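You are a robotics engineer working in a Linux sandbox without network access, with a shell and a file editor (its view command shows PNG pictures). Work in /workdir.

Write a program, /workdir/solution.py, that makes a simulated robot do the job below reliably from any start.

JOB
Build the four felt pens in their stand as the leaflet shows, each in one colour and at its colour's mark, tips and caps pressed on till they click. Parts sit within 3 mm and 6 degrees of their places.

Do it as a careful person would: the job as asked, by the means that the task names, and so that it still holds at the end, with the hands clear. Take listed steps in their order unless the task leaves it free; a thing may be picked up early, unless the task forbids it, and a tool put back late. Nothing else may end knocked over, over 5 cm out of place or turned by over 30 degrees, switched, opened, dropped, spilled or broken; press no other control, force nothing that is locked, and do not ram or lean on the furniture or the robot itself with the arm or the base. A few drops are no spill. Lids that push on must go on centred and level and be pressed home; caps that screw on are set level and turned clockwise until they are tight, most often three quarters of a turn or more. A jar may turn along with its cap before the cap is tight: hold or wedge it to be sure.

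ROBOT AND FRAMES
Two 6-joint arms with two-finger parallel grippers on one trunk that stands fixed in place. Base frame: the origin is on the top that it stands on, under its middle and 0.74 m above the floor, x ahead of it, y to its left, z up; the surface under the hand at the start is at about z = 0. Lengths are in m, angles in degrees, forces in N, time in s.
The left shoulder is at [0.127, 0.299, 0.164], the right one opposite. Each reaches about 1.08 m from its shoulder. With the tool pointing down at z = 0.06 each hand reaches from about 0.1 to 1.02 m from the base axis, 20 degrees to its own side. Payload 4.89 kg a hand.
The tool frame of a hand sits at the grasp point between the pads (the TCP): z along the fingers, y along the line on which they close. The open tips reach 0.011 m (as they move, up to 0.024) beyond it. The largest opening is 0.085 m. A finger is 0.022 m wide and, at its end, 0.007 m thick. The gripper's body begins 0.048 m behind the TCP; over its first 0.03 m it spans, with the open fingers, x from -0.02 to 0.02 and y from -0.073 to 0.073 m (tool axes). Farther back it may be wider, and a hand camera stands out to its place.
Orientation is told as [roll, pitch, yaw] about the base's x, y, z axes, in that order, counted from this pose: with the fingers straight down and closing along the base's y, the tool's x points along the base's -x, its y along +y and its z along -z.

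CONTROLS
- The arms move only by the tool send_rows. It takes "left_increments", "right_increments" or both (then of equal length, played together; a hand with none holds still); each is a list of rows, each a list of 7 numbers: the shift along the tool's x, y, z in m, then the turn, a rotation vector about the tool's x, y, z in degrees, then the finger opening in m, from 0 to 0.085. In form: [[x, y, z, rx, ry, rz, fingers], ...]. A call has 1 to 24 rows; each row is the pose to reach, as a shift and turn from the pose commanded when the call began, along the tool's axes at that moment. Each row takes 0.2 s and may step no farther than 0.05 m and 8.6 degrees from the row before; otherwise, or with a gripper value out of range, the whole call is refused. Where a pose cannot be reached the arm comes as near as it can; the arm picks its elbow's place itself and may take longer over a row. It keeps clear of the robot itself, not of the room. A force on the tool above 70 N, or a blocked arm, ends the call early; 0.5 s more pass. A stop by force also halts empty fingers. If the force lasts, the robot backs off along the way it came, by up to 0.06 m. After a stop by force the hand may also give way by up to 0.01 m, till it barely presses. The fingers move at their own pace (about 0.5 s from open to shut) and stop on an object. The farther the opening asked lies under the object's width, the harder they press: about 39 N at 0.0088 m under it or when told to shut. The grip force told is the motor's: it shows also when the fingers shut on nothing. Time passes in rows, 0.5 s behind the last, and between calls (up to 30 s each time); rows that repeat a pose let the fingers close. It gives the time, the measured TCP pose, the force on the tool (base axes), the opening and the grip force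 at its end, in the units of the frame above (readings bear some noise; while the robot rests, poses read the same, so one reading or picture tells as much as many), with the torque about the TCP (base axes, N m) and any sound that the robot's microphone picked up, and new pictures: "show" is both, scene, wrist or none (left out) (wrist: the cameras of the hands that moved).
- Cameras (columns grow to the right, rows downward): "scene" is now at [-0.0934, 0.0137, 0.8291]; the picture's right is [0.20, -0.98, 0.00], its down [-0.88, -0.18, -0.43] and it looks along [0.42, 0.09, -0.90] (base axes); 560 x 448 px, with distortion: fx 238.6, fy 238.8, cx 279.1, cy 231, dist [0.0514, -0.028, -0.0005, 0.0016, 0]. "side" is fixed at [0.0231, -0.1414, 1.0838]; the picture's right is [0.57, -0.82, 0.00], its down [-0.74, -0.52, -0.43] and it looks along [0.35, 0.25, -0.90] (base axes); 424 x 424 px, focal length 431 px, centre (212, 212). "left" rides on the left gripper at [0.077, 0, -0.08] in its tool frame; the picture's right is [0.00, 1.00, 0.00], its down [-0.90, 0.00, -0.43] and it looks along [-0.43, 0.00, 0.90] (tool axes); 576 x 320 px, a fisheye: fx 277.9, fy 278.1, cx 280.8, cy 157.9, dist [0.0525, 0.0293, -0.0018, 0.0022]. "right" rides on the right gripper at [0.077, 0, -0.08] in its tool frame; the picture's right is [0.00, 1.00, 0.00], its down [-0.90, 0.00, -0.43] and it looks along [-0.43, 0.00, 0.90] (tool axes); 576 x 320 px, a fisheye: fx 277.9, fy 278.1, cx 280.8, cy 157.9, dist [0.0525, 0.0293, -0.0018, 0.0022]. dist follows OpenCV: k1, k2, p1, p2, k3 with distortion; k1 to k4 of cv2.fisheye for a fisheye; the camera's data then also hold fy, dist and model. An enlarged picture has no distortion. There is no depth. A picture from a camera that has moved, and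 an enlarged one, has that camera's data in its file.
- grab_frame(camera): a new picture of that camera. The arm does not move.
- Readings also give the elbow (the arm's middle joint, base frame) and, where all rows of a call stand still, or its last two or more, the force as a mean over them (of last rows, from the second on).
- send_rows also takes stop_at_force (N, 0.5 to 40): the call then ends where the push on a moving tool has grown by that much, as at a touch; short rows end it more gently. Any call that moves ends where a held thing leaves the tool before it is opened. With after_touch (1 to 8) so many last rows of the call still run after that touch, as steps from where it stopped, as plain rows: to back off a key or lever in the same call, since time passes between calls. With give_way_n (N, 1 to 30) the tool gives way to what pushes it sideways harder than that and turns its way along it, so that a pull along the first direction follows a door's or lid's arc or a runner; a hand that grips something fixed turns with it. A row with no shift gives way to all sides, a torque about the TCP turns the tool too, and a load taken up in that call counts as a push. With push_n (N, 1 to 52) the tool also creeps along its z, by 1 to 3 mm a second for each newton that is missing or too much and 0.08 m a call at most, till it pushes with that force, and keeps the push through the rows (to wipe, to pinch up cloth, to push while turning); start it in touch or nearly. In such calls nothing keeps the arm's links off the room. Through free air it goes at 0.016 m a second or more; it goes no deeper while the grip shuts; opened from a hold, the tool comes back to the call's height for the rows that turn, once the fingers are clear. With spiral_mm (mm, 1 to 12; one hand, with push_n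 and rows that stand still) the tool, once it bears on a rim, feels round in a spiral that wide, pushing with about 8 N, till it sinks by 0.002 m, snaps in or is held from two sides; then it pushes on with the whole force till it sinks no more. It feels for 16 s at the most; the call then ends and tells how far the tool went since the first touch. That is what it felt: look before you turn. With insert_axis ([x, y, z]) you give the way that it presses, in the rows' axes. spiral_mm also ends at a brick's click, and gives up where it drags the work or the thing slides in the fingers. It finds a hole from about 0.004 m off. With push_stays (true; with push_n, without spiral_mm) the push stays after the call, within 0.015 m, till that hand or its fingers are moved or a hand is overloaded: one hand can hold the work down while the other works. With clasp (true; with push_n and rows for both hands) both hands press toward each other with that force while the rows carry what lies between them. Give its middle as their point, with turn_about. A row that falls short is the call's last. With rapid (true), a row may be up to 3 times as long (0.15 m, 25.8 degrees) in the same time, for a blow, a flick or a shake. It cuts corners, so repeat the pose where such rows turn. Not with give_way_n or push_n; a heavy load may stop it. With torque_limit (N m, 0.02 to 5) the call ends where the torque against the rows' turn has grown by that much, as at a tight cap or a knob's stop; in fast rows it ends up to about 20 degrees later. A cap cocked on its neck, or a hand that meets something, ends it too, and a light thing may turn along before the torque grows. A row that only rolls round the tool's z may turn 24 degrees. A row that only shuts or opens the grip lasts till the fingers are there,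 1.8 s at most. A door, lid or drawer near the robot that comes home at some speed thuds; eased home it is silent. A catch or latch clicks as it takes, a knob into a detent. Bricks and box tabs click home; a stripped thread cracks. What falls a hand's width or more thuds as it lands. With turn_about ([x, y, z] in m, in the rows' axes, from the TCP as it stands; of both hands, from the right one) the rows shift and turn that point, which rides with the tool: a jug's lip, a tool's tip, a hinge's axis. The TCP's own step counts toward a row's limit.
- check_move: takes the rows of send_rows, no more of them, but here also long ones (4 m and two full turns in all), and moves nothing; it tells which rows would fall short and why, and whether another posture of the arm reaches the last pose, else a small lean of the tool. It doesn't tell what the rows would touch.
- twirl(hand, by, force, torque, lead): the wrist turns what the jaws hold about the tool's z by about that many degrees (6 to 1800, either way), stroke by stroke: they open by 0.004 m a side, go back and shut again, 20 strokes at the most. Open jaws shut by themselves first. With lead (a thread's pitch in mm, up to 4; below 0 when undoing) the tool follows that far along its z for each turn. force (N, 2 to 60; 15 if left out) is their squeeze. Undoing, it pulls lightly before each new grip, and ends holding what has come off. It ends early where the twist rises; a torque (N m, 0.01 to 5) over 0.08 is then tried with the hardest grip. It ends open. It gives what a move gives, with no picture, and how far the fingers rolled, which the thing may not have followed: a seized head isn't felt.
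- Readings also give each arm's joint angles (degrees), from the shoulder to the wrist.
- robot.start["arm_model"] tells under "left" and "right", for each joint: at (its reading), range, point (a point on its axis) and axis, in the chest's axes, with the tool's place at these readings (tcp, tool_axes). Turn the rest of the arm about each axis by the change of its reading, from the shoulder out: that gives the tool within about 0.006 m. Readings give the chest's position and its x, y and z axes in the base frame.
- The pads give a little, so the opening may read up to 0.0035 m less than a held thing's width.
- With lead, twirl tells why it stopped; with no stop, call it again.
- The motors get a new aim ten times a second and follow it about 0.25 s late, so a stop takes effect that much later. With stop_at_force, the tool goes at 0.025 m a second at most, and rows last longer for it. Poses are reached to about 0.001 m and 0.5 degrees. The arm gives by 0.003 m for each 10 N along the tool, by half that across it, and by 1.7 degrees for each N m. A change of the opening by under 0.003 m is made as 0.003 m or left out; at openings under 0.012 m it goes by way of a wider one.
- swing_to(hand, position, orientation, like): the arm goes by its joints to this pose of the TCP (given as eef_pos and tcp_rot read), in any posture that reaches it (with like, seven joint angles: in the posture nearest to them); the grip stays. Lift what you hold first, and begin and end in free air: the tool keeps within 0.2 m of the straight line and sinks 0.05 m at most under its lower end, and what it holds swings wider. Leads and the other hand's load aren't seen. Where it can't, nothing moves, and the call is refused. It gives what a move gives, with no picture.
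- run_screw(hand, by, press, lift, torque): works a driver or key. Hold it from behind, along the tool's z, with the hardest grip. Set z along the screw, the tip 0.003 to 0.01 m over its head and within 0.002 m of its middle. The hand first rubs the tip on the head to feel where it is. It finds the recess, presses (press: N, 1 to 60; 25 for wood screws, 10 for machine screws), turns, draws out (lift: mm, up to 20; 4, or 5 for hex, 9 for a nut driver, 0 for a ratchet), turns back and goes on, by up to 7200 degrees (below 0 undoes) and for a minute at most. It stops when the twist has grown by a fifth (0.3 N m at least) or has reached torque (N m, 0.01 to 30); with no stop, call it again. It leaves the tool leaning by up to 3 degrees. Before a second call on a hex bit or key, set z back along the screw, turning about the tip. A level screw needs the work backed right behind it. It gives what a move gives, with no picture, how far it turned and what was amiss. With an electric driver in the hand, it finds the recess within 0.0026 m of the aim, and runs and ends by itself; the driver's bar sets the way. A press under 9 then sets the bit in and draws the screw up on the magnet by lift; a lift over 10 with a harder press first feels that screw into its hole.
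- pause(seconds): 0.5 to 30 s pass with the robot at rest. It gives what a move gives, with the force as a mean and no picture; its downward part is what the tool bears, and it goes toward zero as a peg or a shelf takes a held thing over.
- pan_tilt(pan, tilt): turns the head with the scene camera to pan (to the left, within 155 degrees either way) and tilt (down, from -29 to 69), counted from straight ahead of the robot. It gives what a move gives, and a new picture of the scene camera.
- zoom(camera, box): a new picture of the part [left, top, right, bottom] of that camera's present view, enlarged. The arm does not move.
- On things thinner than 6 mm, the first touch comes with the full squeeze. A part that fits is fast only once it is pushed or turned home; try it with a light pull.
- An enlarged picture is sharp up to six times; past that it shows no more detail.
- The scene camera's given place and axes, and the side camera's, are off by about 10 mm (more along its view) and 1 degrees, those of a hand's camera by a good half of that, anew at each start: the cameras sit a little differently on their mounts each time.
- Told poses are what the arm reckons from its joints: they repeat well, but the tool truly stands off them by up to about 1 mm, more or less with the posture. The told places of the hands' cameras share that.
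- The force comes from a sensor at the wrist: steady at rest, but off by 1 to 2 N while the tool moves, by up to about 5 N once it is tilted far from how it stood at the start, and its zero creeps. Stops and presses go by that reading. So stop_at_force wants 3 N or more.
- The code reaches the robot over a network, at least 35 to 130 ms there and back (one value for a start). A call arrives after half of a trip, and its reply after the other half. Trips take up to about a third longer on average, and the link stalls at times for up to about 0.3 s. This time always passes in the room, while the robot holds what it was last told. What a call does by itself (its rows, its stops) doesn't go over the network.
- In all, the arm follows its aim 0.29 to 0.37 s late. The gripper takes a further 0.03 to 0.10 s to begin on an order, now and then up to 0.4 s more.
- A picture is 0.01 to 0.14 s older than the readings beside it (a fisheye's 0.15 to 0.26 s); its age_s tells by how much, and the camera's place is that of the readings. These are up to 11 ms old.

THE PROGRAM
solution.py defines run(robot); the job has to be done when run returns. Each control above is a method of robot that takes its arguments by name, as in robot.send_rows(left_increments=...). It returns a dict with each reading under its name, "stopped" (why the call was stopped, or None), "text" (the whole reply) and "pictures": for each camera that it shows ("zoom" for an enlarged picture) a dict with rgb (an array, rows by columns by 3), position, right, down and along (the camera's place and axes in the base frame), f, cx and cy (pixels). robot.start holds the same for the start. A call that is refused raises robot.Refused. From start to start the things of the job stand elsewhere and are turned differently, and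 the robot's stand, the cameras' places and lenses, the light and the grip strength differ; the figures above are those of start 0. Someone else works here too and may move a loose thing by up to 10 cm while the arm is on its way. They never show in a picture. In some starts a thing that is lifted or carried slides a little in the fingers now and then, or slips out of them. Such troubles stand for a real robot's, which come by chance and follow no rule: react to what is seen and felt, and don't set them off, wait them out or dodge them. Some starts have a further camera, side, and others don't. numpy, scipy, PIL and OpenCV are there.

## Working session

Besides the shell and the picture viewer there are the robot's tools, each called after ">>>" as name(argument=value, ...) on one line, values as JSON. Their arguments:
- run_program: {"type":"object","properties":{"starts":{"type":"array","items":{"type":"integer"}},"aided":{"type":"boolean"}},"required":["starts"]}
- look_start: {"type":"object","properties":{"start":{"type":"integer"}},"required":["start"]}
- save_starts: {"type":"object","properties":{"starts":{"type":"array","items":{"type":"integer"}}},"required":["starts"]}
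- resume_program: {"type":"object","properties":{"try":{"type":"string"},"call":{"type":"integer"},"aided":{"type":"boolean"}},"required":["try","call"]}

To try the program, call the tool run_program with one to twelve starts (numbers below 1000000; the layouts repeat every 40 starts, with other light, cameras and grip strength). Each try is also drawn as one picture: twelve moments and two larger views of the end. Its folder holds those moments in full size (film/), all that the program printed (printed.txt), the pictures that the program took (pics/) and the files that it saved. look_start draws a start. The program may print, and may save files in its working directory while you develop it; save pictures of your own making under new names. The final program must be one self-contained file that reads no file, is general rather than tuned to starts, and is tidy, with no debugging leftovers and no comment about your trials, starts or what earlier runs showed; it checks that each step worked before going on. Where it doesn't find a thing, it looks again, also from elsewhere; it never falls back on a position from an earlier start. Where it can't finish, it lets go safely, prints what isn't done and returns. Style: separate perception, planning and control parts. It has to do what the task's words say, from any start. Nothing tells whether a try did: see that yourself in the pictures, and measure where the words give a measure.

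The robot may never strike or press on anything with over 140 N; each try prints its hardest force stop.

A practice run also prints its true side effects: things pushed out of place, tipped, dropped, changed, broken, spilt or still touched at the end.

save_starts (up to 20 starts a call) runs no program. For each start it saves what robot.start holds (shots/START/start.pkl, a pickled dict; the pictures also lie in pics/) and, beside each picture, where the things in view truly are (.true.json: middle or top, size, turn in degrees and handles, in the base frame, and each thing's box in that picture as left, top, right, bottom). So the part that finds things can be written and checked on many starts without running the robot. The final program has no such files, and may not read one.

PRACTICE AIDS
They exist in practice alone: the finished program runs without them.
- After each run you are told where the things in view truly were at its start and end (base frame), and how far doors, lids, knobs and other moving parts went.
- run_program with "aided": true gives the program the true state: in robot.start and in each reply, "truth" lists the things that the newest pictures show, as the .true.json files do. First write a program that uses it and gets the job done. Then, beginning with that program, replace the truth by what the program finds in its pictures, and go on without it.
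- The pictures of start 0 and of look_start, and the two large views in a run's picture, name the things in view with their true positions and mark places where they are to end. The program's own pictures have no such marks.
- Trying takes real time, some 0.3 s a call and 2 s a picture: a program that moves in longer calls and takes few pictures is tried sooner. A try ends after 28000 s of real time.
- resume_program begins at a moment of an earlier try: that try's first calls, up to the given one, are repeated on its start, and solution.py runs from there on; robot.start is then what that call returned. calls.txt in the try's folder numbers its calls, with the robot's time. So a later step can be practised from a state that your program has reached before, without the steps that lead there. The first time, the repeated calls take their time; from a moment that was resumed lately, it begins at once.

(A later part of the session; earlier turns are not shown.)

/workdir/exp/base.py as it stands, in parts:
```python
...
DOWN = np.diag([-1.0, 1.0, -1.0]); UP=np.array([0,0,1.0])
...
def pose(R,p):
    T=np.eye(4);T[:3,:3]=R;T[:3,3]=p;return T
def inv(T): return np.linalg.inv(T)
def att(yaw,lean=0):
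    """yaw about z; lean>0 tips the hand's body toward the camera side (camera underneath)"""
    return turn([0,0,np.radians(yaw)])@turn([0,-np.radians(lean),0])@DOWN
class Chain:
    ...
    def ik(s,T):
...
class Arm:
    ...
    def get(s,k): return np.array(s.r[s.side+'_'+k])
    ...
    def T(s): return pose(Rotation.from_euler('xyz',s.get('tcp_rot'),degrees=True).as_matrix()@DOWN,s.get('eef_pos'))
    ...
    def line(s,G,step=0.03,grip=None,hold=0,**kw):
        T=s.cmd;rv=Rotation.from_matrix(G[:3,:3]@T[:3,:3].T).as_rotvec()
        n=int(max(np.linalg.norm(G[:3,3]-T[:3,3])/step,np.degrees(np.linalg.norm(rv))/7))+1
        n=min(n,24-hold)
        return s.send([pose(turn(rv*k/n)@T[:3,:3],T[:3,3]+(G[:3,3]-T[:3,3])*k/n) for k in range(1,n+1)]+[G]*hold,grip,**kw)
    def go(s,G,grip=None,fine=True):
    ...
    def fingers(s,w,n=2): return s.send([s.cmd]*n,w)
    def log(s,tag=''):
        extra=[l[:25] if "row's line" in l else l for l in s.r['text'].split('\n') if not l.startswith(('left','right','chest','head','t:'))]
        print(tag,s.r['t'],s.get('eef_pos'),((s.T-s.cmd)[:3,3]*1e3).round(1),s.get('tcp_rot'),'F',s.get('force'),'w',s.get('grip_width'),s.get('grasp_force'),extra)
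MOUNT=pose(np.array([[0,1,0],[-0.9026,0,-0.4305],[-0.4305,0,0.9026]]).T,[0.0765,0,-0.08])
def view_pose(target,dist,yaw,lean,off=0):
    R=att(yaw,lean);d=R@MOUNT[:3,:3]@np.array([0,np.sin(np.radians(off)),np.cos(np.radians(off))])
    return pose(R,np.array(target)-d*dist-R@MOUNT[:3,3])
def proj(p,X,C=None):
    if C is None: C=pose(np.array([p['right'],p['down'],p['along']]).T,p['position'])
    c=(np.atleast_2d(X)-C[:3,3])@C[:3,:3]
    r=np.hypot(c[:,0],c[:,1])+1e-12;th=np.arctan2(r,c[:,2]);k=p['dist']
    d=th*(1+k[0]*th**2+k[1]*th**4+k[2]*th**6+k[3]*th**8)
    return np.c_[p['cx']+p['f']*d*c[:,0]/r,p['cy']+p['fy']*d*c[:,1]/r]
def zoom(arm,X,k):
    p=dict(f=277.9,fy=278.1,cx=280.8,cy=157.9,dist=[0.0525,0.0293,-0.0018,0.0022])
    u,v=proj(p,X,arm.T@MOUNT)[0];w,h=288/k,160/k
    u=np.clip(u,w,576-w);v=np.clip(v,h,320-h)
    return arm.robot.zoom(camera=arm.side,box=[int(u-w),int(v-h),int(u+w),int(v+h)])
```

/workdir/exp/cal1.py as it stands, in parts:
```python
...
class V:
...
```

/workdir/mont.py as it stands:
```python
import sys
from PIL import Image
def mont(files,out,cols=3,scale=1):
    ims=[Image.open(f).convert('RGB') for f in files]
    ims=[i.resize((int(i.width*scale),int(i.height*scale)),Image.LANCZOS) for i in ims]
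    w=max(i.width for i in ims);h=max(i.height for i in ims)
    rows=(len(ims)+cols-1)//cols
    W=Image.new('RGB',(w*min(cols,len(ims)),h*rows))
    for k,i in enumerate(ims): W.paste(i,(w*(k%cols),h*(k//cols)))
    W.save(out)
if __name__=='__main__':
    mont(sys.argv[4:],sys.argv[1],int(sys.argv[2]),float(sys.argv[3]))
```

>>> run_program(starts=[0])

```text
start 0: the program ran to its end; ended at 101 s after 66 calls; force stops 0; side effects: none; picture: runs/006_start0/film.png
truly, at the start (base frame, m): pen stand middle [0.282, 0.122, 0.015], turned -77.0 degrees; felt pen barrel middle [0.343, 0.342, 0.048], turned -88.0 degrees; ink core middle [0.277, 0.395, 0.039], turned -88.0 degrees; felt pen barrel middle [0.338, 0.454, 0.048], turned -88.0 degrees; ink core middle [0.282, 0.283, 0.039], turned -88.0 degrees; felt pen barrel middle [0.346, 0.286, 0.048], turned -88.0 degrees; ink core middle [0.274, 0.451, 0.039], turned -88.0 degrees; felt pen barrel middle [0.341, 0.398, 0.048], turned -88.0 degrees; ink core middle [0.279, 0.339, 0.039], turned -88.0 degrees; felt pen tip middle [0.226, -0.283, 0.007], turned -79.0 degrees; felt pen cap middle [0.376, -0.11, 0.025], turned 20.0 degrees; felt pen tip middle [0.197, -0.196, 0.007], turned 169.0 degrees; felt pen cap middle [0.338, -0.048, 0.025], turned -97.0 degrees; felt pen tip middle [0.201, -0.162, 0.007], turned 19.0 degrees; felt pen cap middle [0.315, -0.219, 0.025], turned -108.0 degrees; felt pen tip middle [0.182, -0.064, 0.007], turned 115.0 degrees
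truly, at the end (base frame, m): pen stand middle [0.282, 0.122, 0.015], turned -77.0 degrees; felt pen barrel middle [0.343, 0.342, 0.048], turned -87.0 degrees; ink core middle [0.277, 0.395, 0.039], turned -87.0 degrees; felt pen barrel middle [0.338, 0.454, 0.048], turned -87.0 degrees; ink core middle [0.282, 0.283, 0.039], turned -87.0 degrees; felt pen barrel middle [0.295, 0.099, 0.048], turned -78.0 degrees; ink core middle [0.295, 0.098, 0.047], turned -83.0 degrees; felt pen barrel middle [0.341, 0.398, 0.048], turned -87.0 degrees; ink core middle [0.279, 0.339, 0.039], turned -87.0 degrees; felt pen tip middle [0.226, -0.283, 0.007], turned -79.0 degrees; felt pen cap middle [0.376, -0.11, 0.025], turned 20.0 degrees; felt pen tip middle [0.197, -0.196, 0.007], turned 169.0 degrees; felt pen cap middle [0.338, -0.048, 0.025], turned -97.0 degrees; felt pen tip middle [0.295, 0.099, 0.103], turned -170.0 degrees; felt pen cap middle [0.315, -0.219, 0.025], turned -108.0 degrees; felt pen tip middle [0.182, -0.064, 0.007], turned 115.0 degrees
-1.2  0.5] w 0.0136 38.7 []
press 107.8 65.7 [0.2774 0.0958 0.117 ] [-0.   0.4 -0.2] [ -0.1 -45.   10.1] F [ 1.7 -1.2  0.8] w 0.0136 39.0 []
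press 107.2 67.1 [0.2773 0.096  0.1164] [-0.1  0.6  0.2] [ -0.1 -45.1  10.1] F [ 1.7 -1.3  2.3] w 0.0136 39.3 []
press 106.7 68.4 [0.2771 0.096  0.1159] [-0.3  0.6  0.7] [ -0.1 -45.1  10.1] F [ 1.5 -1.   2.9] w 0.0136 38.9 []
press 105.9 69.8 [0.277 0.096 0.115] [-0.4  0.6  0.8] [ -0.1 -45.2  10.1] F [ 1.7 -1.3  4.9] w 0.0136 39.0 []
press 105.4 71.2 [0.2768 0.096  0.1145] [-0.6  0.6  1.3] [ -0.1 -45.2  10.1] F [ 1.6 -1.3  5.9] w 0.0136 38.9 []
press 105.2 72.5 [0.277  0.0961 0.1143] [-0.4  0.7  2.1] [ -0.1 -45.3  10.1] F [ 1.5 -1.3  7.2] w 0.0136 38.3 []
press 104.9 73.8 [0.2767 0.0963 0.114 ] [-0.7  0.9  2.8] [  0.  -45.4  10. ] F [ 1.8 -1.6  8.7] w 0.0136 38.7 []
press 103.8 75.1 [0.2775 0.096  0.1129] [0.1 0.6 2.7] [  0.  -45.4  10. ] F [ 1.3 -1.4  8.8] w 0.0136 38.5 []
press 103.6 76.5 [0.277  0.0965 0.1126] [-0.4  1.1  3.4] [  0.1 -45.5   9.9] F [ 1.3 -1.1 10.5] w 0.0136 39.1 []
press 103.6 77.8 [0.277  0.0965 0.1126] [-0.4  1.1  4.4] [  0.1 -45.5   9.9] F [ 1.5 -1.2 10.4] w 0.0136 38.9 []
press 102.9 79.1 [0.2766 0.0963 0.1119] [-0.8  0.9  4.7] [  0.2 -45.7   9.8] F [ 1.5 -1.2 12.5] w 0.0136 39.0 []
press 102.4 80.5 [0.2766 0.0958 0.1114] [-0.8  0.4  5.2] [  0.2 -45.7   9.8] F [ 1.4 -1.5 14.6] w 0.0136 38.9 []
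press 102.4 81.8 [0.2773 0.0966 0.1113] [-0.1  1.2  6.1] [  0.2 -45.8   9.8] F [ 1.2 -2.3 14.7] w 0.0136 38.5 []
press 99.0 83.2 [0.277  0.0964 0.108 ] [-0.4  1.   3.8] [  0.1 -45.5   9.9] F [ 1.7 -1.   9.4] w 0.0136 38.8 ['heard: snap']
press 98.9 84.5 [0.2768 0.0966 0.1079] [-0.6  1.2  4.7] [  0.  -45.5  10. ] F [ 1.7 -1.6 10.8] w 0.0136 38.5 []
press 98.8 85.8 [0.2767 0.0959 0.1078] [-0.7  0.5  5.6] [  0.1 -45.6   9.9] F [ 1.9 -1.1 12.9] w 0.0136 38.7 []
press 98.7 87.2 [0.2771 0.0964 0.1077] [-0.3  1.   6.5] [  0.  -45.6   9.9] F [ 0.8 -2.  15.4] w 0.0136 38.2 []
press 98.7 88.5 [0.2767 0.0965 0.1076] [-0.7  1.1  7.4] [  0.  -45.8   9.9] F [ 1.3 -2.5 17.6] w 0.0136 38.4 []
press 98.6 89.9 [0.2769 0.0965 0.1075] [-0.5  1.1  8.3] [  0.1 -45.9   9.8] F [ 0.8 -2.7 20.1] w 0.0136 38.5 []
press 98.4 91.2 [0.2768 0.0967 0.1072] [-0.6  1.3  9. ] [  0.1 -46.1   9.8] F [ 1.3 -3.  22.3] w 0.0136 38.3 []
relax 93.4 [0.2771 0.0963 0.1081] [-0.3  0.9  0.5] [ -0.1 -45.1  10.1] F [ 1.8 -1.   2. ] w 0.0136 38.8 []
open 94.8 [0.2771 0.0963 0.1081] [-0.3  0.9  0.5] [ -0.1 -45.1  10.1] F [ 1.8 -0.7  0.5] w 0.0258 0.1 []
```

```bash
cd /workdir; head -10 runs/006_start0/printed.txt | cut -c1-120; python3 mont.py /tmp/a.png 4 0.6 runs/006_start0/pics/*zoom*.png
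```

```text
at 9.5 [0.347  0.2869 0.0863] [-0.2  0.   0.3] [0. 0. 0.] F [-0.3  0.   0.3] w 0.0323 0.1 []
over 15.8 [0.2964 0.0992 0.1176] [-0.7 -0.  -0.4] [0. 0. 0.] F [0.1 0.1 0.2] w 0.0167 34.7 []
ins 17.7 [0.2971 0.0996 0.1042] [-0.   0.4  0. ] [0. 0. 0.] F [ 0.1 -0.5  1.4] w 0.0167 34.3 ['stopped in row 7 (left ha
open 19.1 [0.2971 0.0996 0.1041] [-0.   0.4 -0.1] [0. 0. 0.] F [-0.2 -0.1  0.5] w 0.0296 0.0 []
at 26.7 [0.2751 0.4514 0.0781] [ 0.1 -0.3  0.1] [0. 0. 0.] F [ 0.  -0.2  0.4] w 0.0235 0.1 []
over 34.4 [0.2968 0.0995 0.1717] [-0.3  0.3 -0.3] [ 0.  -0.1  0. ] F [-0.2  0.2  0.3] w 0.0085 26.2 []
ins 37.7 [0.2971 0.0992 0.12  ] [-0. -0.  0.] [ 0.  -0.1  0. ] F [ 0.3 -0.1  0.2] w 0.0085 26.6 []
open 39.0 [0.2971 0.0992 0.1199] [-0.  -0.  -0.1] [ 0.  -0.1  0. ] F [ 0.2 -0.3 -0.1] w 0.0245 0.1 []
grip 54.2 [ 0.2067 -0.1601  0.0255] [-0.2 -0.1 -0.2] [ 0.  44.8 19. ] F [ 0.6 -1.6  0.1] w 0.0136 38.3 []
over 64.0 [0.2773 0.0959 0.1221] [-0.1  0.5 -0.1] [ -0.1 -45.   10.1] F [ 1.9 -1.2  0.5] w 0.0136 38.7 []
```

View /tmp/a.png

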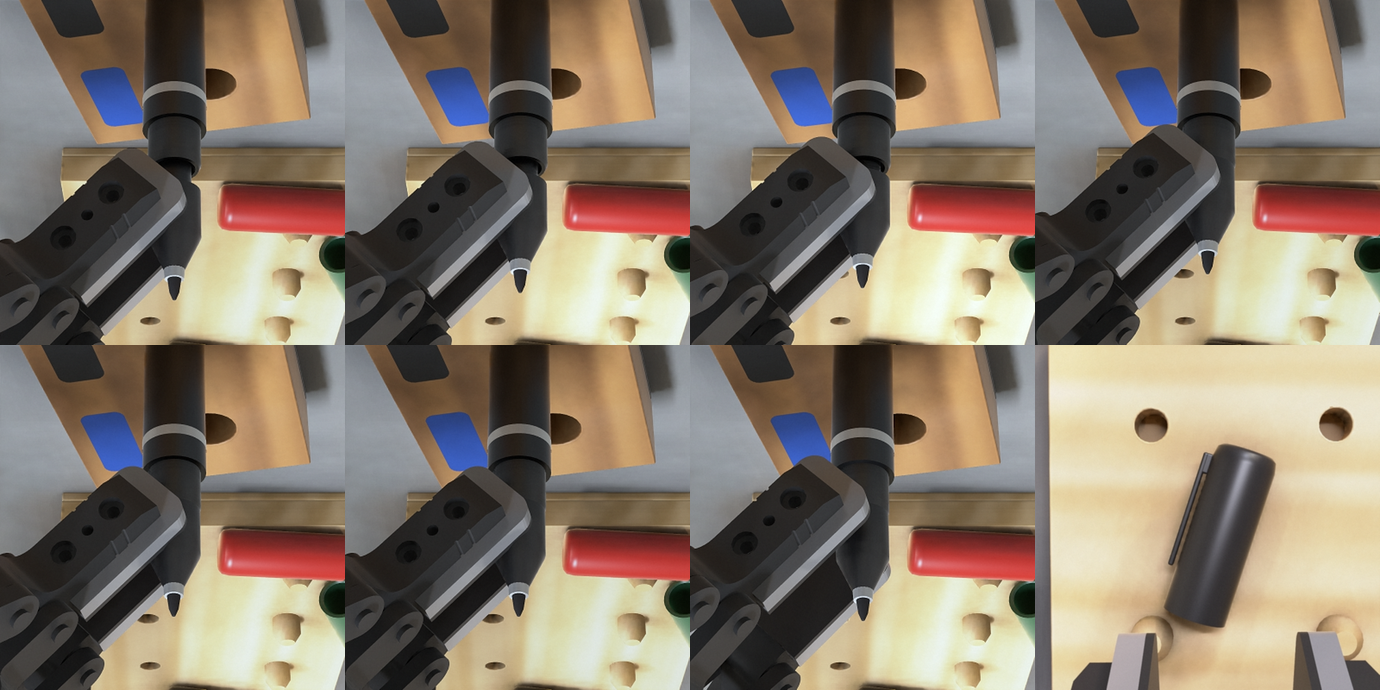

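```bash
cd /workdir
cat > exp/e5.py <<'EOF'
def run(robot):
    L,R=Arm(robot,'left'),Arm(robot,'right')
    P=lambda x,z,yaw=0:pose(att(yaw),[x[0],x[1],z])
    R.go(P([0.33,-0.2],0.15))
    for kw in ({},dict(stop_at_force=10)):
        for step in (0.001,0.01):
            e=[]
            for k in range(4):
                R.line(P([0.33,-0.2],R.cmd[2,3]+step*(-1)**k),0.004,hold=1,**kw);e.append(((R.T-R.cmd)[:3,3]*1e3).round(1).tolist())
            print(kw,step,e)
    g=np.array([-0.0058,0,0.0188])
    Q=lambda Rm,p:pose(Rm,np.array(p)-Rm@g)
    c=np.array([0.3562+0.005,-0.2924,0.009])
    R.go(Q(att(-5.4,-45),c+[0,0,0.12]),grip=0.034);R.line(Q(att(-5.4,-45),c),0.01,hold=2)
    R.fingers(0.0);R.log('grip');R.line(Q(att(-5.4,-45),c+[0,0,0.2]),0.02);zoom(R,(R.T@[*g,1])[:3],3.5)
    H=np.array([0.2956,0.0993,0])
    R.go(Q(att(10,45),H+[0,0,0.2]));R.go(Q(att(10,45),H+[0,0,0.157]));zoom(R,H+[0,0,.13],3)
    R.line(Q(att(10,45),H+[0,0,0.11]),0.003,stop_at_force=3);R.log('ins %.1f'%((R.T@[*g,1])[2]*1e3));zoom(L,H+[0,0,.1],7)
    z=(R.T@[*g,1])[2]
    R.line(Q(att(10,45),H+[0,0,max(z,0.123)]),0.003,hold=1)
    R.fingers(0.034);zoom(L,H+[0,0,.1],7)
    R.line(Q(att(10,45),H+[0,0,0.2]))
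    R.go(view_pose(H+[0,0,.14],0.17,0,-25));zoom(R,H+[0,0,.14],7)
    R.go(P(H,0.19,13));R.line(P(H,0.14,13),0.01,hold=1);R.fingers(0);R.log('grip')
    R.line(P(H,0.143,13));R.line(P(H,0.143,-77));R.line(P(H,0.13,-77),0.002,stop_at_force=3);R.log('touch')
    for k in range(14):
        R.line(P(H,R.cmd[2,3]-0.002,-77),0.002,hold=1);R.log('press')
        if R.get('force')[2]>32 or 'heard' in R.r:break
    print(R.r.get('heard'))
    R.line(P(H,R.T[2,3],-77));R.fingers(0.034);R.line(P(H,0.22,-77));zoom(L,H+[0,0,.1],7)
    X=np.array([0.182,-0.064,0]);d=np.array([-np.cos(np.radians(25)),-np.sin(np.radians(25)),0]);a=np.array([np.cos(np.radians(115)),np.sin(np.radians(115)),0])
    X=X-a*0.004
    R.go(P(X,0.22,-65),grip=0);R.line(P(X,0.045,-65));R.line(P(X,0.03,-65),0.001,stop_at_force=3);R.log('top')
    z=R.cmd[2,3]-0.0007
    R.line(P(X,z,-65));R.line(P(X-d*0.016,z,-65),0.002,hold=1);R.log('rolled');R.line(P(X-d*0.016,0.1,-65));zoom(R,X,3)
    robot.pause(seconds=3);zoom(R,X,3)
EOF
cat exp/base.py exp/e5.py > solution.py
cat > exp/chk.py <<'EOF'
__name__='x'
exec(open('exp/cal1.py').read())
cal={k:np.array(v) for k,v in json.load(open('exp/cal0.json')).items()}
fs=sorted(glob.glob('runs/005_start0/pics/*zoom.png'))
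for k,(f,c,w) in enumerate(((fs[1],'L',.0085),(fs[3],'R',.0136))):
    v=V(f,cal[c]);T=v.told@inv(MOUNT);print(T[:3,3]);im=cv2.resize(v.rgb[...,::-1].astype(np.uint8),None,fx=1,fy=1)
    for s in(-1,1):
        for y in (w/2,w/2+.007):
            for z in (.0243,-.0132):
                u=v.proj((T@[.011,s*y,z,1])[:3]);cv2.drawMarker(im,tuple(np.round(u).astype(int).tolist()),(0,0,255),0,9)
    cv2.imwrite(f'/tmp/g{k}.png',im)
import pickle
for st in range(5):
  s=pickle.load(open(f'shots/{st}/start.pkl','rb'))
  for h in('left','right'):
    p=s['pictures'][h];print(st,h,(DOWN@(p['position']-s[h+'_eef_pos'])*1e3).round(1),(DOWN@p['along']).round(3),p['f'],p['cx'],p['cy'])
EOF
python3 exp/chk.py; python3 mont.py /tmp/b.png 2 1.3 /tmp/g[01].png
```

```text
[0.29810186 0.09994316 0.17200887]
[ 0.20553301 -0.16094801  0.1856348 ]
0 left [ 76.2   0.  -80. ] [-0.43   0.002  0.903] 277.9 280.8 157.9
0 right [ 76.6  -0.1 -79.7] [-0.43   0.001  0.903] 277.9 280.8 157.9
1 left [ 77.7  -0.3 -79.9] [-0.429 -0.     0.903] 277.9 280.8 157.9
1 right [ 77.3  -0.3 -79.3] [-0.43   0.001  0.903] 277.9 280.8 157.9
2 left [ 77.3  -0.4 -79.7] [-0.431 -0.001  0.902] 277.9 280.8 157.9
2 right [ 77.1  -0.5 -79.7] [-0.431  0.     0.902] 277.9 280.8 157.9
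3 left [ 78.    0.3 -79.6] [-0.431 -0.002  0.903] 277.9 280.8 157.9
3 right [ 76.4   0.4 -76.7] [-0.431 -0.002  0.902] 277.9 280.8 157.9
4 left [ 76.4   0.3 -79.7] [-0.431 -0.     0.902] 277.9 280.8 157.9
4 right [ 76.5  -0.1 -79.4] [-0.431 -0.     0.902] 277.9 280.8 157.9
```

>>> resume_program(try="runs/006_start0", call=66)

```text
start 0: the program ran to its end; ended at 207 s after 73 calls; force stops 0; side effects: none; picture: runs/007_start0/film.png
truly, at the start (base frame, m): pen stand middle [0.282, 0.122, 0.015], turned -77.0 degrees; felt pen barrel middle [0.343, 0.342, 0.048], turned -88.0 degrees; ink core middle [0.277, 0.395, 0.039], turned -88.0 degrees; felt pen barrel middle [0.338, 0.454, 0.048], turned -88.0 degrees; ink core middle [0.282, 0.283, 0.039], turned -88.0 degrees; felt pen barrel middle [0.346, 0.286, 0.048], turned -88.0 degrees; ink core middle [0.274, 0.451, 0.039], turned -88.0 degrees; felt pen barrel middle [0.341, 0.398, 0.048], turned -88.0 degrees; ink core middle [0.279, 0.339, 0.039], turned -88.0 degrees; felt pen tip middle [0.226, -0.283, 0.007], turned -79.0 degrees; felt pen cap middle [0.376, -0.11, 0.025], turned 20.0 degrees; felt pen tip middle [0.197, -0.196, 0.007], turned 169.0 degrees; felt pen cap middle [0.338, -0.048, 0.025], turned -97.0 degrees; felt pen tip middle [0.201, -0.162, 0.007], turned 19.0 degrees; felt pen cap middle [0.315, -0.219, 0.025], turned -108.0 degrees; felt pen tip middle [0.182, -0.064, 0.007], turned 115.0 degrees
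truly, at the end (base frame, m): pen stand middle [0.282, 0.122, 0.015], turned -77.0 degrees; felt pen barrel middle [0.343, 0.342, 0.048], turned -87.0 degrees; ink core middle [0.277, 0.395, 0.039], turned -87.0 degrees; felt pen barrel middle [0.338, 0.454, 0.048], turned -87.0 degrees; ink core middle [0.282, 0.283, 0.039], turned -87.0 degrees; felt pen barrel middle [0.296, 0.098, 0.048], turned -73.0 degrees; ink core middle [0.296, 0.098, 0.047], turned -78.0 degrees; felt pen barrel middle [0.341, 0.398, 0.048], turned -87.0 degrees; ink core middle [0.279, 0.339, 0.039], turned -87.0 degrees; felt pen tip middle [0.226, -0.283, 0.007], turned -79.0 degrees; felt pen cap middle [0.376, -0.109, 0.025], turned 20.0 degrees; felt pen tip middle [0.197, -0.196, 0.007], turned 169.0 degrees; felt pen cap middle [0.338, -0.047, 0.025], turned -97.0 degrees; felt pen tip middle [0.296, 0.099, 0.103], turned -165.0 degrees; felt pen cap middle [0.315, -0.218, 0.025], turned -108.0 degrees; felt pen tip middle [0.184, -0.064, 0.007], turned 25.0 degrees
2, -0.3], [-0.1, -0.2, -0.5], [0.1, -0.2, -0.5], [-0.1, -0.3, -0.7]]
{'stop_at_force': 10} 0.001 [[-0.1, -0.2, -0.5], [-0.2, -0.1, -0.7], [-0.3, -0.2, -0.7], [-0.1, -0.1, -0.9]]
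{'stop_at_force': 10} 0.01 [[-0.1, -0.2, -0.3], [0.0, -0.2, -0.4], [0.2, 0.0, -0.5], [-0.1, 0.0, -0.4]]
grip 133.1 [ 0.3717 -0.2937  0.0301] [ 1.3 -0.4  3.7] [-0.3 45.2 -5.7] F [ 3.1 -2.2 14.8] w 0.018 38.7 []
ins 112.5 147.8 [0.2787 0.0963 0.1218] [0.2 0.  0. ] [ -0.2 -44.8  10.2] F [ 1.6 -1.2  1.7] w 0.018 38.9 ['stopped in row 16 (right ']
grip 162.7 [0.2962 0.0991 0.1401] [ 0.6 -0.2  0.1] [ 0.1  0.3 12.9] F [0.3 0.1 0.8] w 0.0184 39.1 []
touch 168.3 [0.2963 0.0992 0.1401] [ 0.7 -0.1  0. ] [ -0.3   0.1 -77.2] F [-0.1 -0.2  0.6] w 0.0184 38.7 ['stopped in row 4 (right h']
press 169.7 [0.2966 0.0992 0.1399] [ 1.  -0.1  1.8] [ -0.2   0.  -77.2] F [ 0.  -0.5  4.1] w 0.0184 39.3 []
press 171.0 [0.2972 0.0994 0.14  ] [1.6 0.1 3.9] [ -0.3   0.  -77.2] F [-0.6 -0.7  9. ] w 0.0184 38.5 []
press 172.3 [0.2967 0.0997 0.1399] [1.1 0.4 5.8] [  0.    0.  -77.2] F [-0.4 -1.4 13.6] w 0.0184 38.5 []
press 173.6 [0.2969 0.1001 0.1397] [1.3 0.8 7.6] [  0.    0.1 -77.2] F [-0.7 -0.2 15.6] w 0.0184 39.1 []
press 175.0 [0.297  0.1002 0.1396] [1.4 0.9 9.5] [  0.1   0.2 -77.2] F [-0.8 -0.6 20.1] w 0.0184 38.7 []
press 176.3 [0.2973 0.1008 0.1386] [ 1.7  1.5 10.5] [  0.1   0.4 -77.2] F [-1.1 -0.2 23. ] w 0.0184 38.4 []
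press 177.6 [0.2971 0.1012 0.1365] [ 1.5  1.9 10.4] [  0.    0.4 -77.2] F [-1.4 -0.3 23.5] w 0.0184 38.6 []
press 178.9 [0.2973 0.1007 0.1347] [ 1.7  1.4 10.6] [ -0.1   0.4 -77.2] F [-1.9 -0.6 24. ] w 0.0184 38.6 []
press 180.2 [0.2973 0.101  0.1331] [ 1.7  1.7 11. ] [ -0.1   0.4 -77.2] F [-2.1 -0.9 25.3] w 0.0184 38.5 []
press 181.6 [0.2969 0.1011 0.1317] [ 1.3  1.8 11.6] [ -0.2   0.4 -77.2] F [-2.3 -0.9 27.1] w 0.0184 39.0 []
press 182.9 [0.2968 0.1011 0.1303] [ 1.2  1.8 12.2] [ -0.2   0.5 -77.2] F [-2.1 -0.4 27.8] w 0.0184 38.6 []
press 184.2 [0.297  0.1009 0.1292] [ 1.4  1.6 13.1] [ -0.2   0.5 -77.2] F [-2.7 -0.7 29.5] w 0.0184 38.9 []
press 185.5 [0.2973 0.101  0.1274] [ 1.7  1.7 13.3] [ -0.3   0.5 -77.2] F [-3.6 -0.7 31. ] w 0.0184 38.8 []
press 186.8 [0.2973 0.101  0.1264] [ 1.7  1.7 14.3] [ -0.3   0.5 -77.2] F [-3.6 -1.2 32.9] w 0.0184 39.1 []
None
top 198.8 [ 0.1837 -0.0674  0.0368] [0.  0.2 0. ] [ -0.1   0.  -65.1] F [0.  0.2 0.5] w 0.0 28.7 ['stopped in row 12 (right ']
rolled 202.2 [ 0.1981 -0.0611  0.0363] [-0.1 -0.2  0.2] [ -0.1   0.  -65.1] F [-0.5  0.  -0.4] w 0.0 30.5 []
```

View /tmp/b.png

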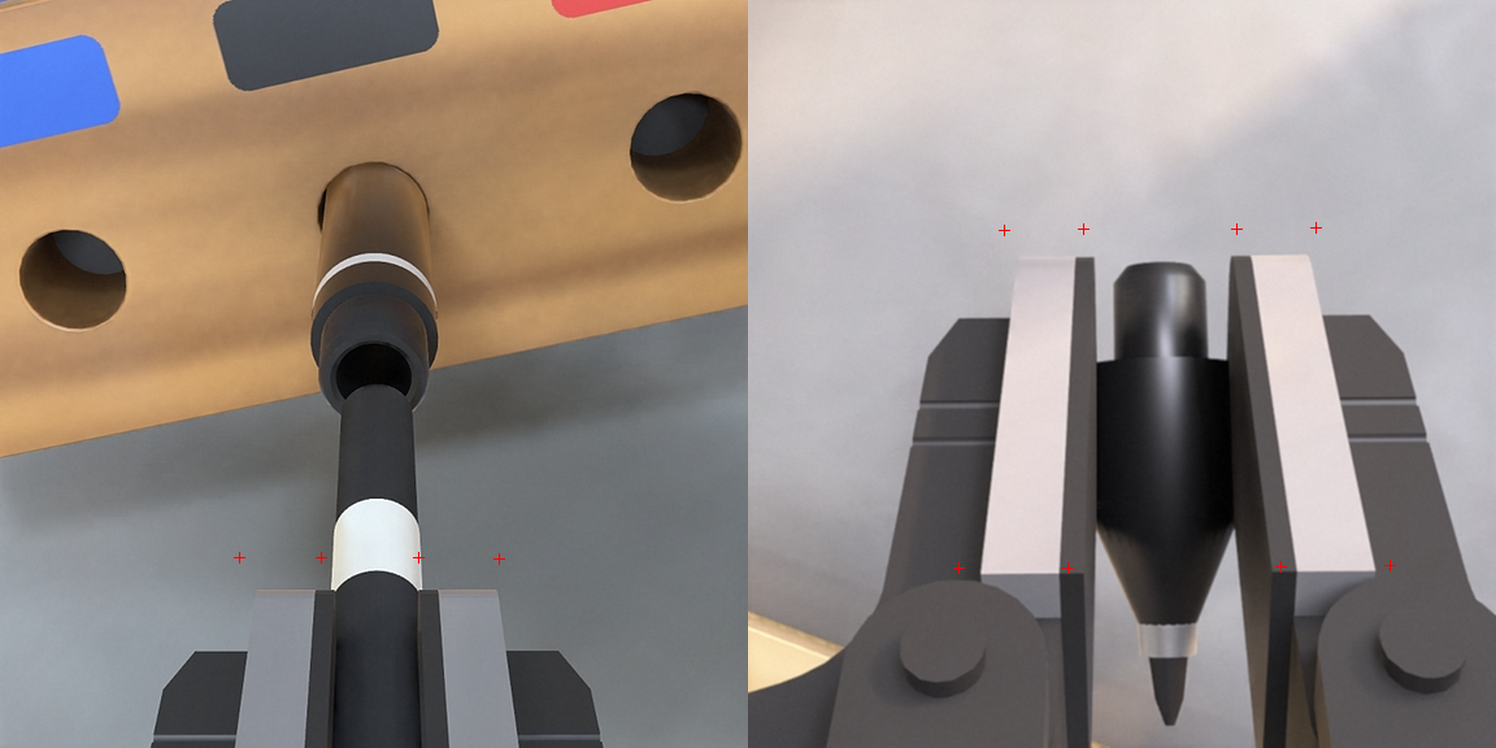

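```bash
cd /workdir; head -3 runs/007_start0/printed.txt | cut -c1-150; python3 mont.py /tmp/a.png 4 0.7 runs/007_start0/pics/*zoom*.png
```

```text
{} 0.001 [[0.0, -0.2, -0.4], [-0.1, -0.3, -0.6], [-0.1, -0.2, -0.4], [-0.1, -0.5, -0.7]]
{} 0.01 [[0.0, -0.2, -0.3], [-0.1, -0.2, -0.5], [0.1, -0.2, -0.5], [-0.1, -0.3, -0.7]]
{'stop_at_force': 10} 0.001 [[-0.1, -0.2, -0.5], [-0.2, -0.1, -0.7], [-0.3, -0.2, -0.7], [-0.1, -0.1, -0.9]]
```

View /tmp/a.png

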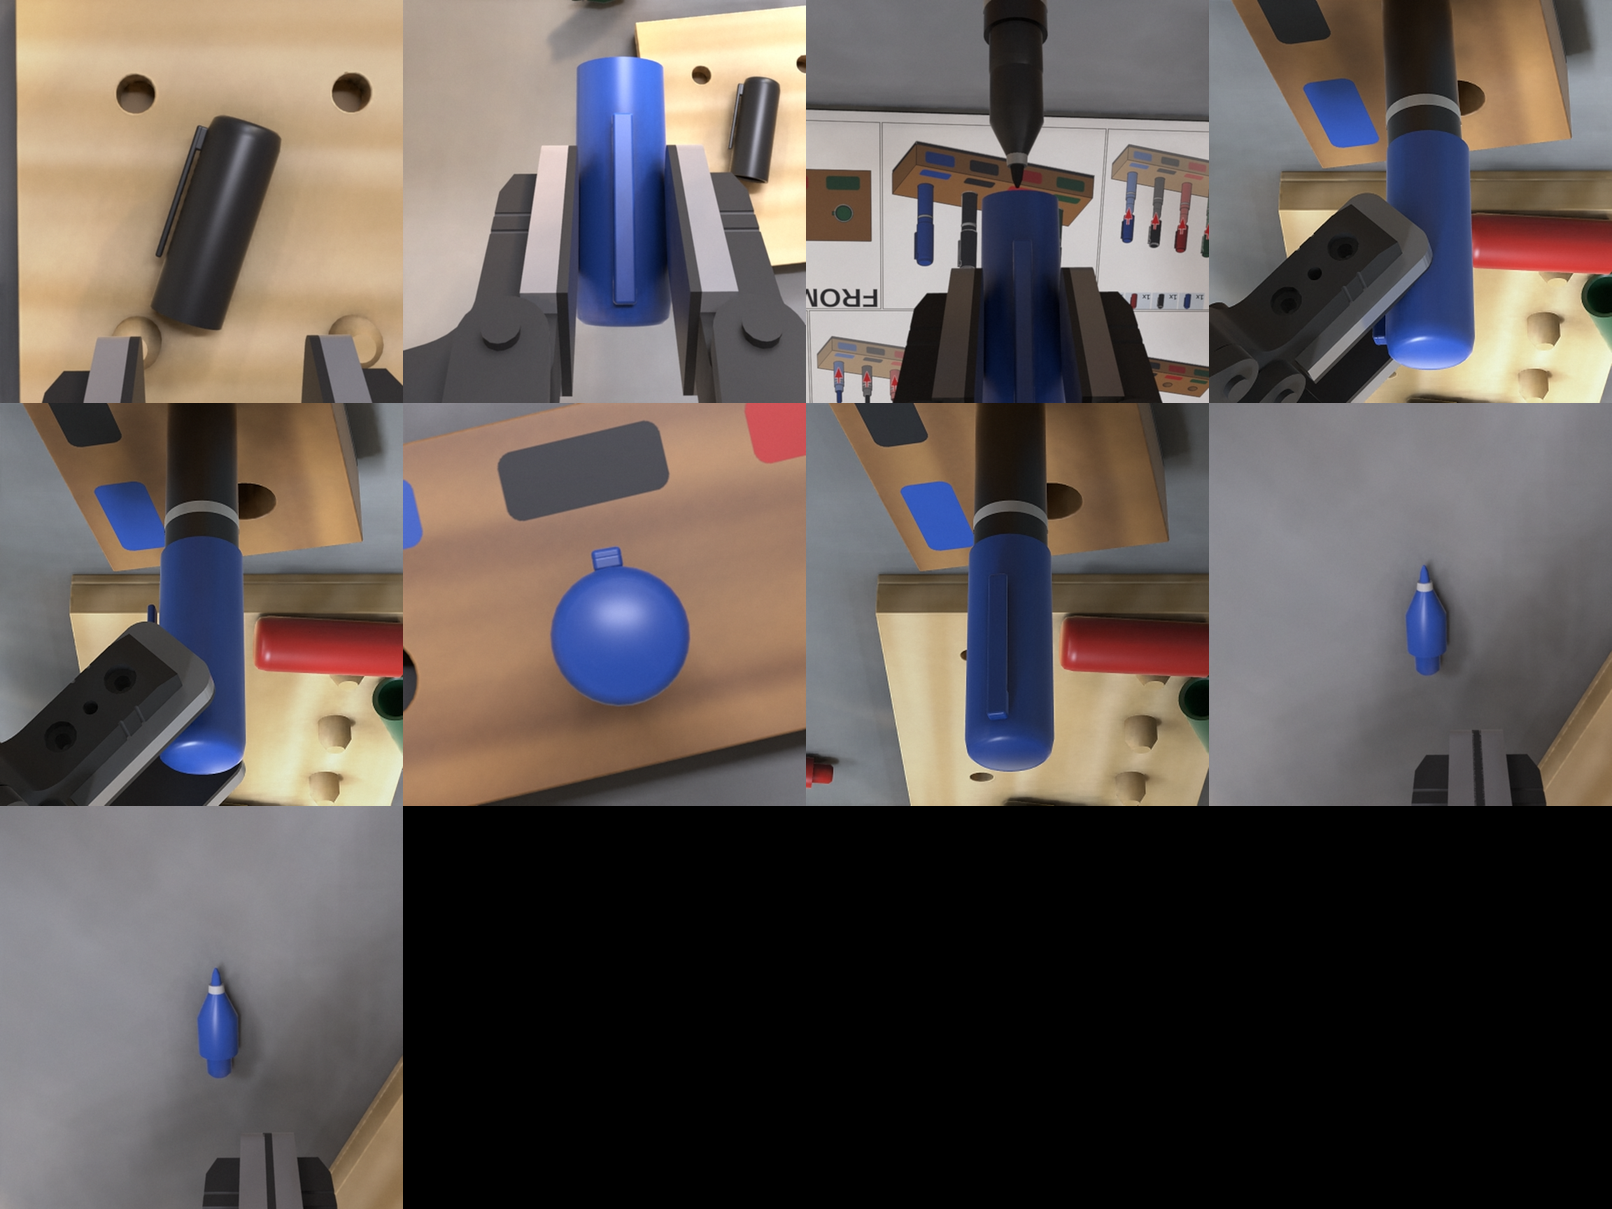

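```bash
cd /workdir
cat > exp/e6.py <<'EOF'
def run(robot):
    L,R=Arm(robot,'left'),Arm(robot,'right')
    P=lambda x,z,yaw=0:pose(att(yaw),[x[0],x[1],z])
    g=np.array([-0.0058,0,0.0188])
    Q=lambda Rm,p:pose(Rm,np.array(p)-Rm@g)
    c=np.array([0.315-0.005,-0.219+0.0015,0.0255])
    R.go(P([0.33,-0.2],0.22));print(R.chain.ik(Q(att(162,-45),c)))
    R.go(P([0.33,-0.2],0.22,150))
    R.go(Q(att(162,-45),c+[0,0,0.06]),grip=0.03);R.line(Q(att(162,-45),c),0.004,stop_at_force=4)
    R.fingers(0.0);R.log('grip');R.line(Q(att(162,-45),c+[0,0,0.06]),0.02);R.go(P([0.33,-0.2],0.22,150));R.go(P([0.33,-0.2],0.22))
    H=np.array([0.2959,0.0993,0])
    R.go(Q(att(10,45),H+[0,0,0.2]));R.go(Q(att(10,45),H+[0,0,0.157]));zoom(R,H+[0,0,.09],1.8)
    R.line(Q(att(10,45),H+[0,0,0.11]),0.003,stop_at_force=3);R.log('ins %.1f'%((R.T@[*g,1])[2]*1e3));zoom(L,H+[0,0,.1],7)
    z=(R.T@[*g,1])[2]
    R.line(Q(att(10,45),H+[0,0,max(z,0.123)]),0.003,hold=1)
    R.fingers(0.034);zoom(L,H+[0,0,.1],7)
    R.line(Q(att(10,45),H+[0,0,0.2]))
    R.go(P(H,0.19,13),grip=0);R.line(P(H,0.15,13),0.003,stop_at_force=3);R.log('touch')
    for k in range(14):
        R.line(P(H,R.cmd[2,3]-0.002,13),0.002,hold=1);R.log('press')
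        if R.get('force')[2]>40 or 'heard' in R.r:break
    print(R.r.get('heard'))
    R.line(P(H,0.22,13));zoom(L,H+[0,0,.1],7)
    X=np.array([0.182,-0.064,0]);d=np.array([-np.cos(np.radians(25)),-np.sin(np.radians(25)),0]);a=np.array([np.cos(np.radians(115)),np.sin(np.radians(115)),0])
    X=X-a*0.004-d*0.004
    R.go(P(X,0.22,25),grip=0);R.line(P(X,0.045,25));R.line(P(X,0.03,25),0.001,stop_at_force=3);R.log('top')
    z=R.cmd[2,3]-0.002
    R.line(P(X,z,25));R.log('down');R.line(P(X-d*0.02,z,25),0.002,hold=1);R.log('rolled');R.line(P(X-d*0.02,0.1,25));zoom(R,X,3)
EOF
cat exp/base.py exp/e6.py > solution.py; grep -ho '"name": "[^"]*lea[^}]*' shots/*/pics/*true.json | head -3
```

```text
"name": "pen leaflet", "centre": [0.548, 0.014, 0.133], "size": [0.42, 0.193, 0.265], "yaw": -83.0, "tilt": 0, "foot_top_z": [0.0, 0.265], "box": [-72, -50, 121, 144]
"name": "pen leaflet", "centre": [0.548, 0.014, 0.133], "size": [0.42, 0.193, 0.265], "yaw": -83.0, "tilt": 0, "foot_top_z": [0.0, 0.265], "box": [203, -46, 630, 262]
"name": "pen leaflet", "centre": [0.548, 0.014, 0.133], "size": [0.42, 0.193, 0.265], "yaw": -83.0, "tilt": 0, "foot_top_z": [0.0, 0.265], "box": [234, 85, 379, 181]
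```

>>> resume_program(try="runs/006_start0", call=66)

```text
start 0: the program ran to its end; ended at 183 s after 52 calls; force stops 0; side effects: none; picture: runs/008_start0/film.png
truly, at the start (base frame, m): pen stand middle [0.282, 0.122, 0.015], turned -77.0 degrees; felt pen barrel middle [0.343, 0.342, 0.048], turned -88.0 degrees; ink core middle [0.277, 0.395, 0.039], turned -88.0 degrees; felt pen barrel middle [0.338, 0.454, 0.048], turned -88.0 degrees; ink core middle [0.282, 0.283, 0.039], turned -88.0 degrees; felt pen barrel middle [0.346, 0.286, 0.048], turned -88.0 degrees; ink core middle [0.274, 0.451, 0.039], turned -88.0 degrees; felt pen barrel middle [0.341, 0.398, 0.048], turned -88.0 degrees; ink core middle [0.279, 0.339, 0.039], turned -88.0 degrees; felt pen tip middle [0.226, -0.283, 0.007], turned -79.0 degrees; felt pen cap middle [0.376, -0.11, 0.025], turned 20.0 degrees; felt pen tip middle [0.197, -0.196, 0.007], turned 169.0 degrees; felt pen cap middle [0.338, -0.048, 0.025], turned -97.0 degrees; felt pen tip middle [0.201, -0.162, 0.007], turned 19.0 degrees; felt pen cap middle [0.315, -0.219, 0.025], turned -108.0 degrees; felt pen tip middle [0.182, -0.064, 0.007], turned 115.0 degrees
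truly, at the end (base frame, m): pen stand middle [0.282, 0.122, 0.015], turned -77.0 degrees; felt pen barrel middle [0.343, 0.342, 0.048], turned -87.0 degrees; ink core middle [0.277, 0.395, 0.039], turned -87.0 degrees; felt pen barrel middle [0.338, 0.454, 0.048], turned -87.0 degrees; ink core middle [0.282, 0.283, 0.039], turned -87.0 degrees; felt pen barrel middle [0.295, 0.098, 0.048], turned -77.0 degrees; felt pen barrel middle [0.341, 0.398, 0.048], turned -87.0 degrees; ink core middle [0.279, 0.339, 0.039], turned -87.0 degrees; felt pen tip middle [0.226, -0.283, 0.007], turned -79.0 degrees; felt pen cap middle [0.376, -0.11, 0.025], turned 20.0 degrees; felt pen tip middle [0.197, -0.196, 0.007], turned 169.0 degrees; felt pen cap middle [0.338, -0.048, 0.025], turned -97.0 degrees; felt pen tip middle [0.295, 0.098, 0.102], turned -169.0 degrees; felt pen cap middle [0.315, -0.219, 0.025], turned -108.0 degrees; felt pen tip middle [0.19, -0.061, 0.007], turned 25.0 degrees; felt pen cap middle [0.356, -0.292, 0.01], turned 84.0 degrees
[  43.34739568   20.13821816    0.          160.19253029  205.93553801
  128.34316198 -127.69996332]
STOP None
grip 117.6 [ 0.3008 -0.2148  0.081 ] [0. 0. 0.] [1.000e-01 4.510e+01 1.619e+02] F [ 1.8 -0.9  1.2] w 0.0 31.4 []
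ins 117.0 139.3 [0.2782 0.0959 0.1263] [-0.6 -0.4  0. ] [  0.3 -44.8   9.8] F [ 0.7 -1.2  0.7] w 0.0 30.6 ['stopped in row 16 (right ']
touch 150.4 [0.2962 0.0991 0.15  ] [ 0.3 -0.2  0. ] [ 0.2  0.1 13. ] F [ 0.2 -0.2  0.2] w 0.0 31.1 []
press 151.7 [0.2961 0.099  0.1479] [ 0.2 -0.3 -0.1] [ 0.1  0.1 13. ] F [ 0.4 -0.1  0.1] w 0.0 31.9 []
press 153.1 [0.2962 0.099  0.1464] [ 0.3 -0.3  0.4] [ 0.1  0.1 13. ] F [ 0.5 -0.2  0.3] w 0.0 30.9 []
press 154.4 [0.2964 0.0989 0.1451] [ 0.5 -0.4  1.1] [ 0.2  0.1 13. ] F [ 0.5 -0.4  2.9] w 0.0 31.2 []
press 155.7 [0.2967 0.0992 0.1448] [ 0.8 -0.1  2.8] [ 0.2  0.  13. ] F [ 0.8 -0.4  6.8] w 0.0 29.0 []
press 157.0 [0.2963 0.0998 0.1447] [0.4 0.5 4.7] [ 0.3 -0.1 13. ] F [ 0.5 -0.3 10.8] w 0.0 28.8 []
press 158.4 [0.297  0.0998 0.1445] [1.1 0.5 6.5] [ 0.3 -0.2 13. ] F [ 0.5 -0.2 13. ] w 0.0 29.2 []
press 159.7 [0.2973 0.1003 0.1443] [1.4 1.  8.3] [ 0.4 -0.3 13. ] F [ 0.4 -0.1 17.1] w 0.0 28.7 []
press 161.0 [0.2975 0.1009 0.1442] [ 1.6  1.6 10.2] [ 0.5 -0.4 13. ] F [ 0.5 -0.1 21.6] w 0.0 29.2 []
press 162.4 [0.2981 0.1014 0.1441] [ 2.2  2.1 12.1] [ 0.5 -0.5 13. ] F [ 0.7 -0.3 25.3] w 0.0 29.2 []
press 163.8 [0.2986 0.1012 0.1439] [ 2.7  1.9 13.9] [ 0.6 -0.6 13. ] F [ 0.8  0.  29.9] w 0.0 28.6 []
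press 165.1 [0.2979 0.1017 0.1438] [ 2.   2.4 15.8] [ 0.7 -0.7 13. ] F [ 0.5  0.  35.3] w 0.0 29.4 []
press 166.4 [0.2986 0.1019 0.1437] [ 2.7  2.6 17.7] [ 0.7 -0.7 13. ] F [ 0.9 -0.1 35.9] w 0.0 29.3 []
press 167.7 [0.2986 0.1023 0.1436] [ 2.7  3.  19.6] [ 0.8 -0.8 13. ] F [ 0.9 -0.3 41.2] w 0.0 28.5 []
None
top 177.1 [ 0.1874 -0.0658  0.0371] [0.1 0.1 0. ] [ 0.   0.1 24.9] F [-0.2 -0.1  1.1] w 0.0 28.9 ['stopped in row 11 (right ']
down 178.0 [ 0.1878 -0.0656  0.037 ] [0.5 0.3 1.9] [ 0.   0.  24.9] F [ 0.6 -0.5  5.9] w 0.0 28.7 []
rolled 181.1 [ 0.2052 -0.0577  0.0354] [-0.2 -0.2  0.3] [ 0.   0.1 24.9] F [-0.7 -0.1  0.3] w 0.0 31.5 []
```

```bash
cd /workdir; head -5 runs/008_start0/printed.txt | cut -c1-150; python3 mont.py /tmp/a.png 6 0.5 runs/008_start0/pics/*zoom*.png
```

```text
[  43.34739568   20.13821816    0.          160.19253029  205.93553801
  128.34316198 -127.69996332]
STOP None
grip 117.6 [ 0.3008 -0.2148  0.081 ] [0. 0. 0.] [1.000e-01 4.510e+01 1.619e+02] F [ 1.8 -0.9  1.2] w 0.0 31.4 []
ins 117.0 139.3 [0.2782 0.0959 0.1263] [-0.6 -0.4  0. ] [  0.3 -44.8   9.8] F [ 0.7 -1.2  0.7] w 0.0 30.6 ['stopped in row 16 (right ']
```

```bash
cd /workdir
cat > exp/e7.py <<'EOF'
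def run(robot):
    L,R=Arm(robot,'left'),Arm(robot,'right')
    S=[t for t in robot.start['truth'] if t['name']=='pen stand'][0]['centre'][:2]+[0.03]
    park={L:[0.38,0.38,0.33],R:[0.38,-0.36,0.33]}
    for A in (L,R):
        if A.cmd[2,3]<0.32: A.line(pose(att(0),[*A.cmd[:2,3],0.33]))
        A.line(pose(att(0),park[A]),0.045)
    robot.pan_tilt(pan=0,tilt=64)
    for box in ([130,140,320,300],[250,140,440,300]):
        robot.zoom(camera='scene',box=box)
    def shot(A,G,box=[155,60,407,120]):
        A.go(G,fine=False);robot.pause(seconds=0.5);robot.zoom(camera=A.side,box=box)
    for A,ys in ((L,(0.38,0.22)),(R,(-0.3,-0.15))):
        for y in ys: shot(A,view_pose([0.31,y,0],0.38,0,-11.5,-14))
        for yaw,lean,d in ((0,-40,0.30),(0,15,0.28),(70,-10,0.3),(-70,-10,0.3)):
            shot(A,view_pose(S,d,yaw,lean,-10),[155,80,407,140])
        A.go(pose(att(0),park[A]),fine=False,grip=0.02);robot.zoom(camera=A.side,box=[230,200,330,260]);A.log()
EOF
cat exp/base.py exp/e7.py > solution.py
```

```text
(no output)
```

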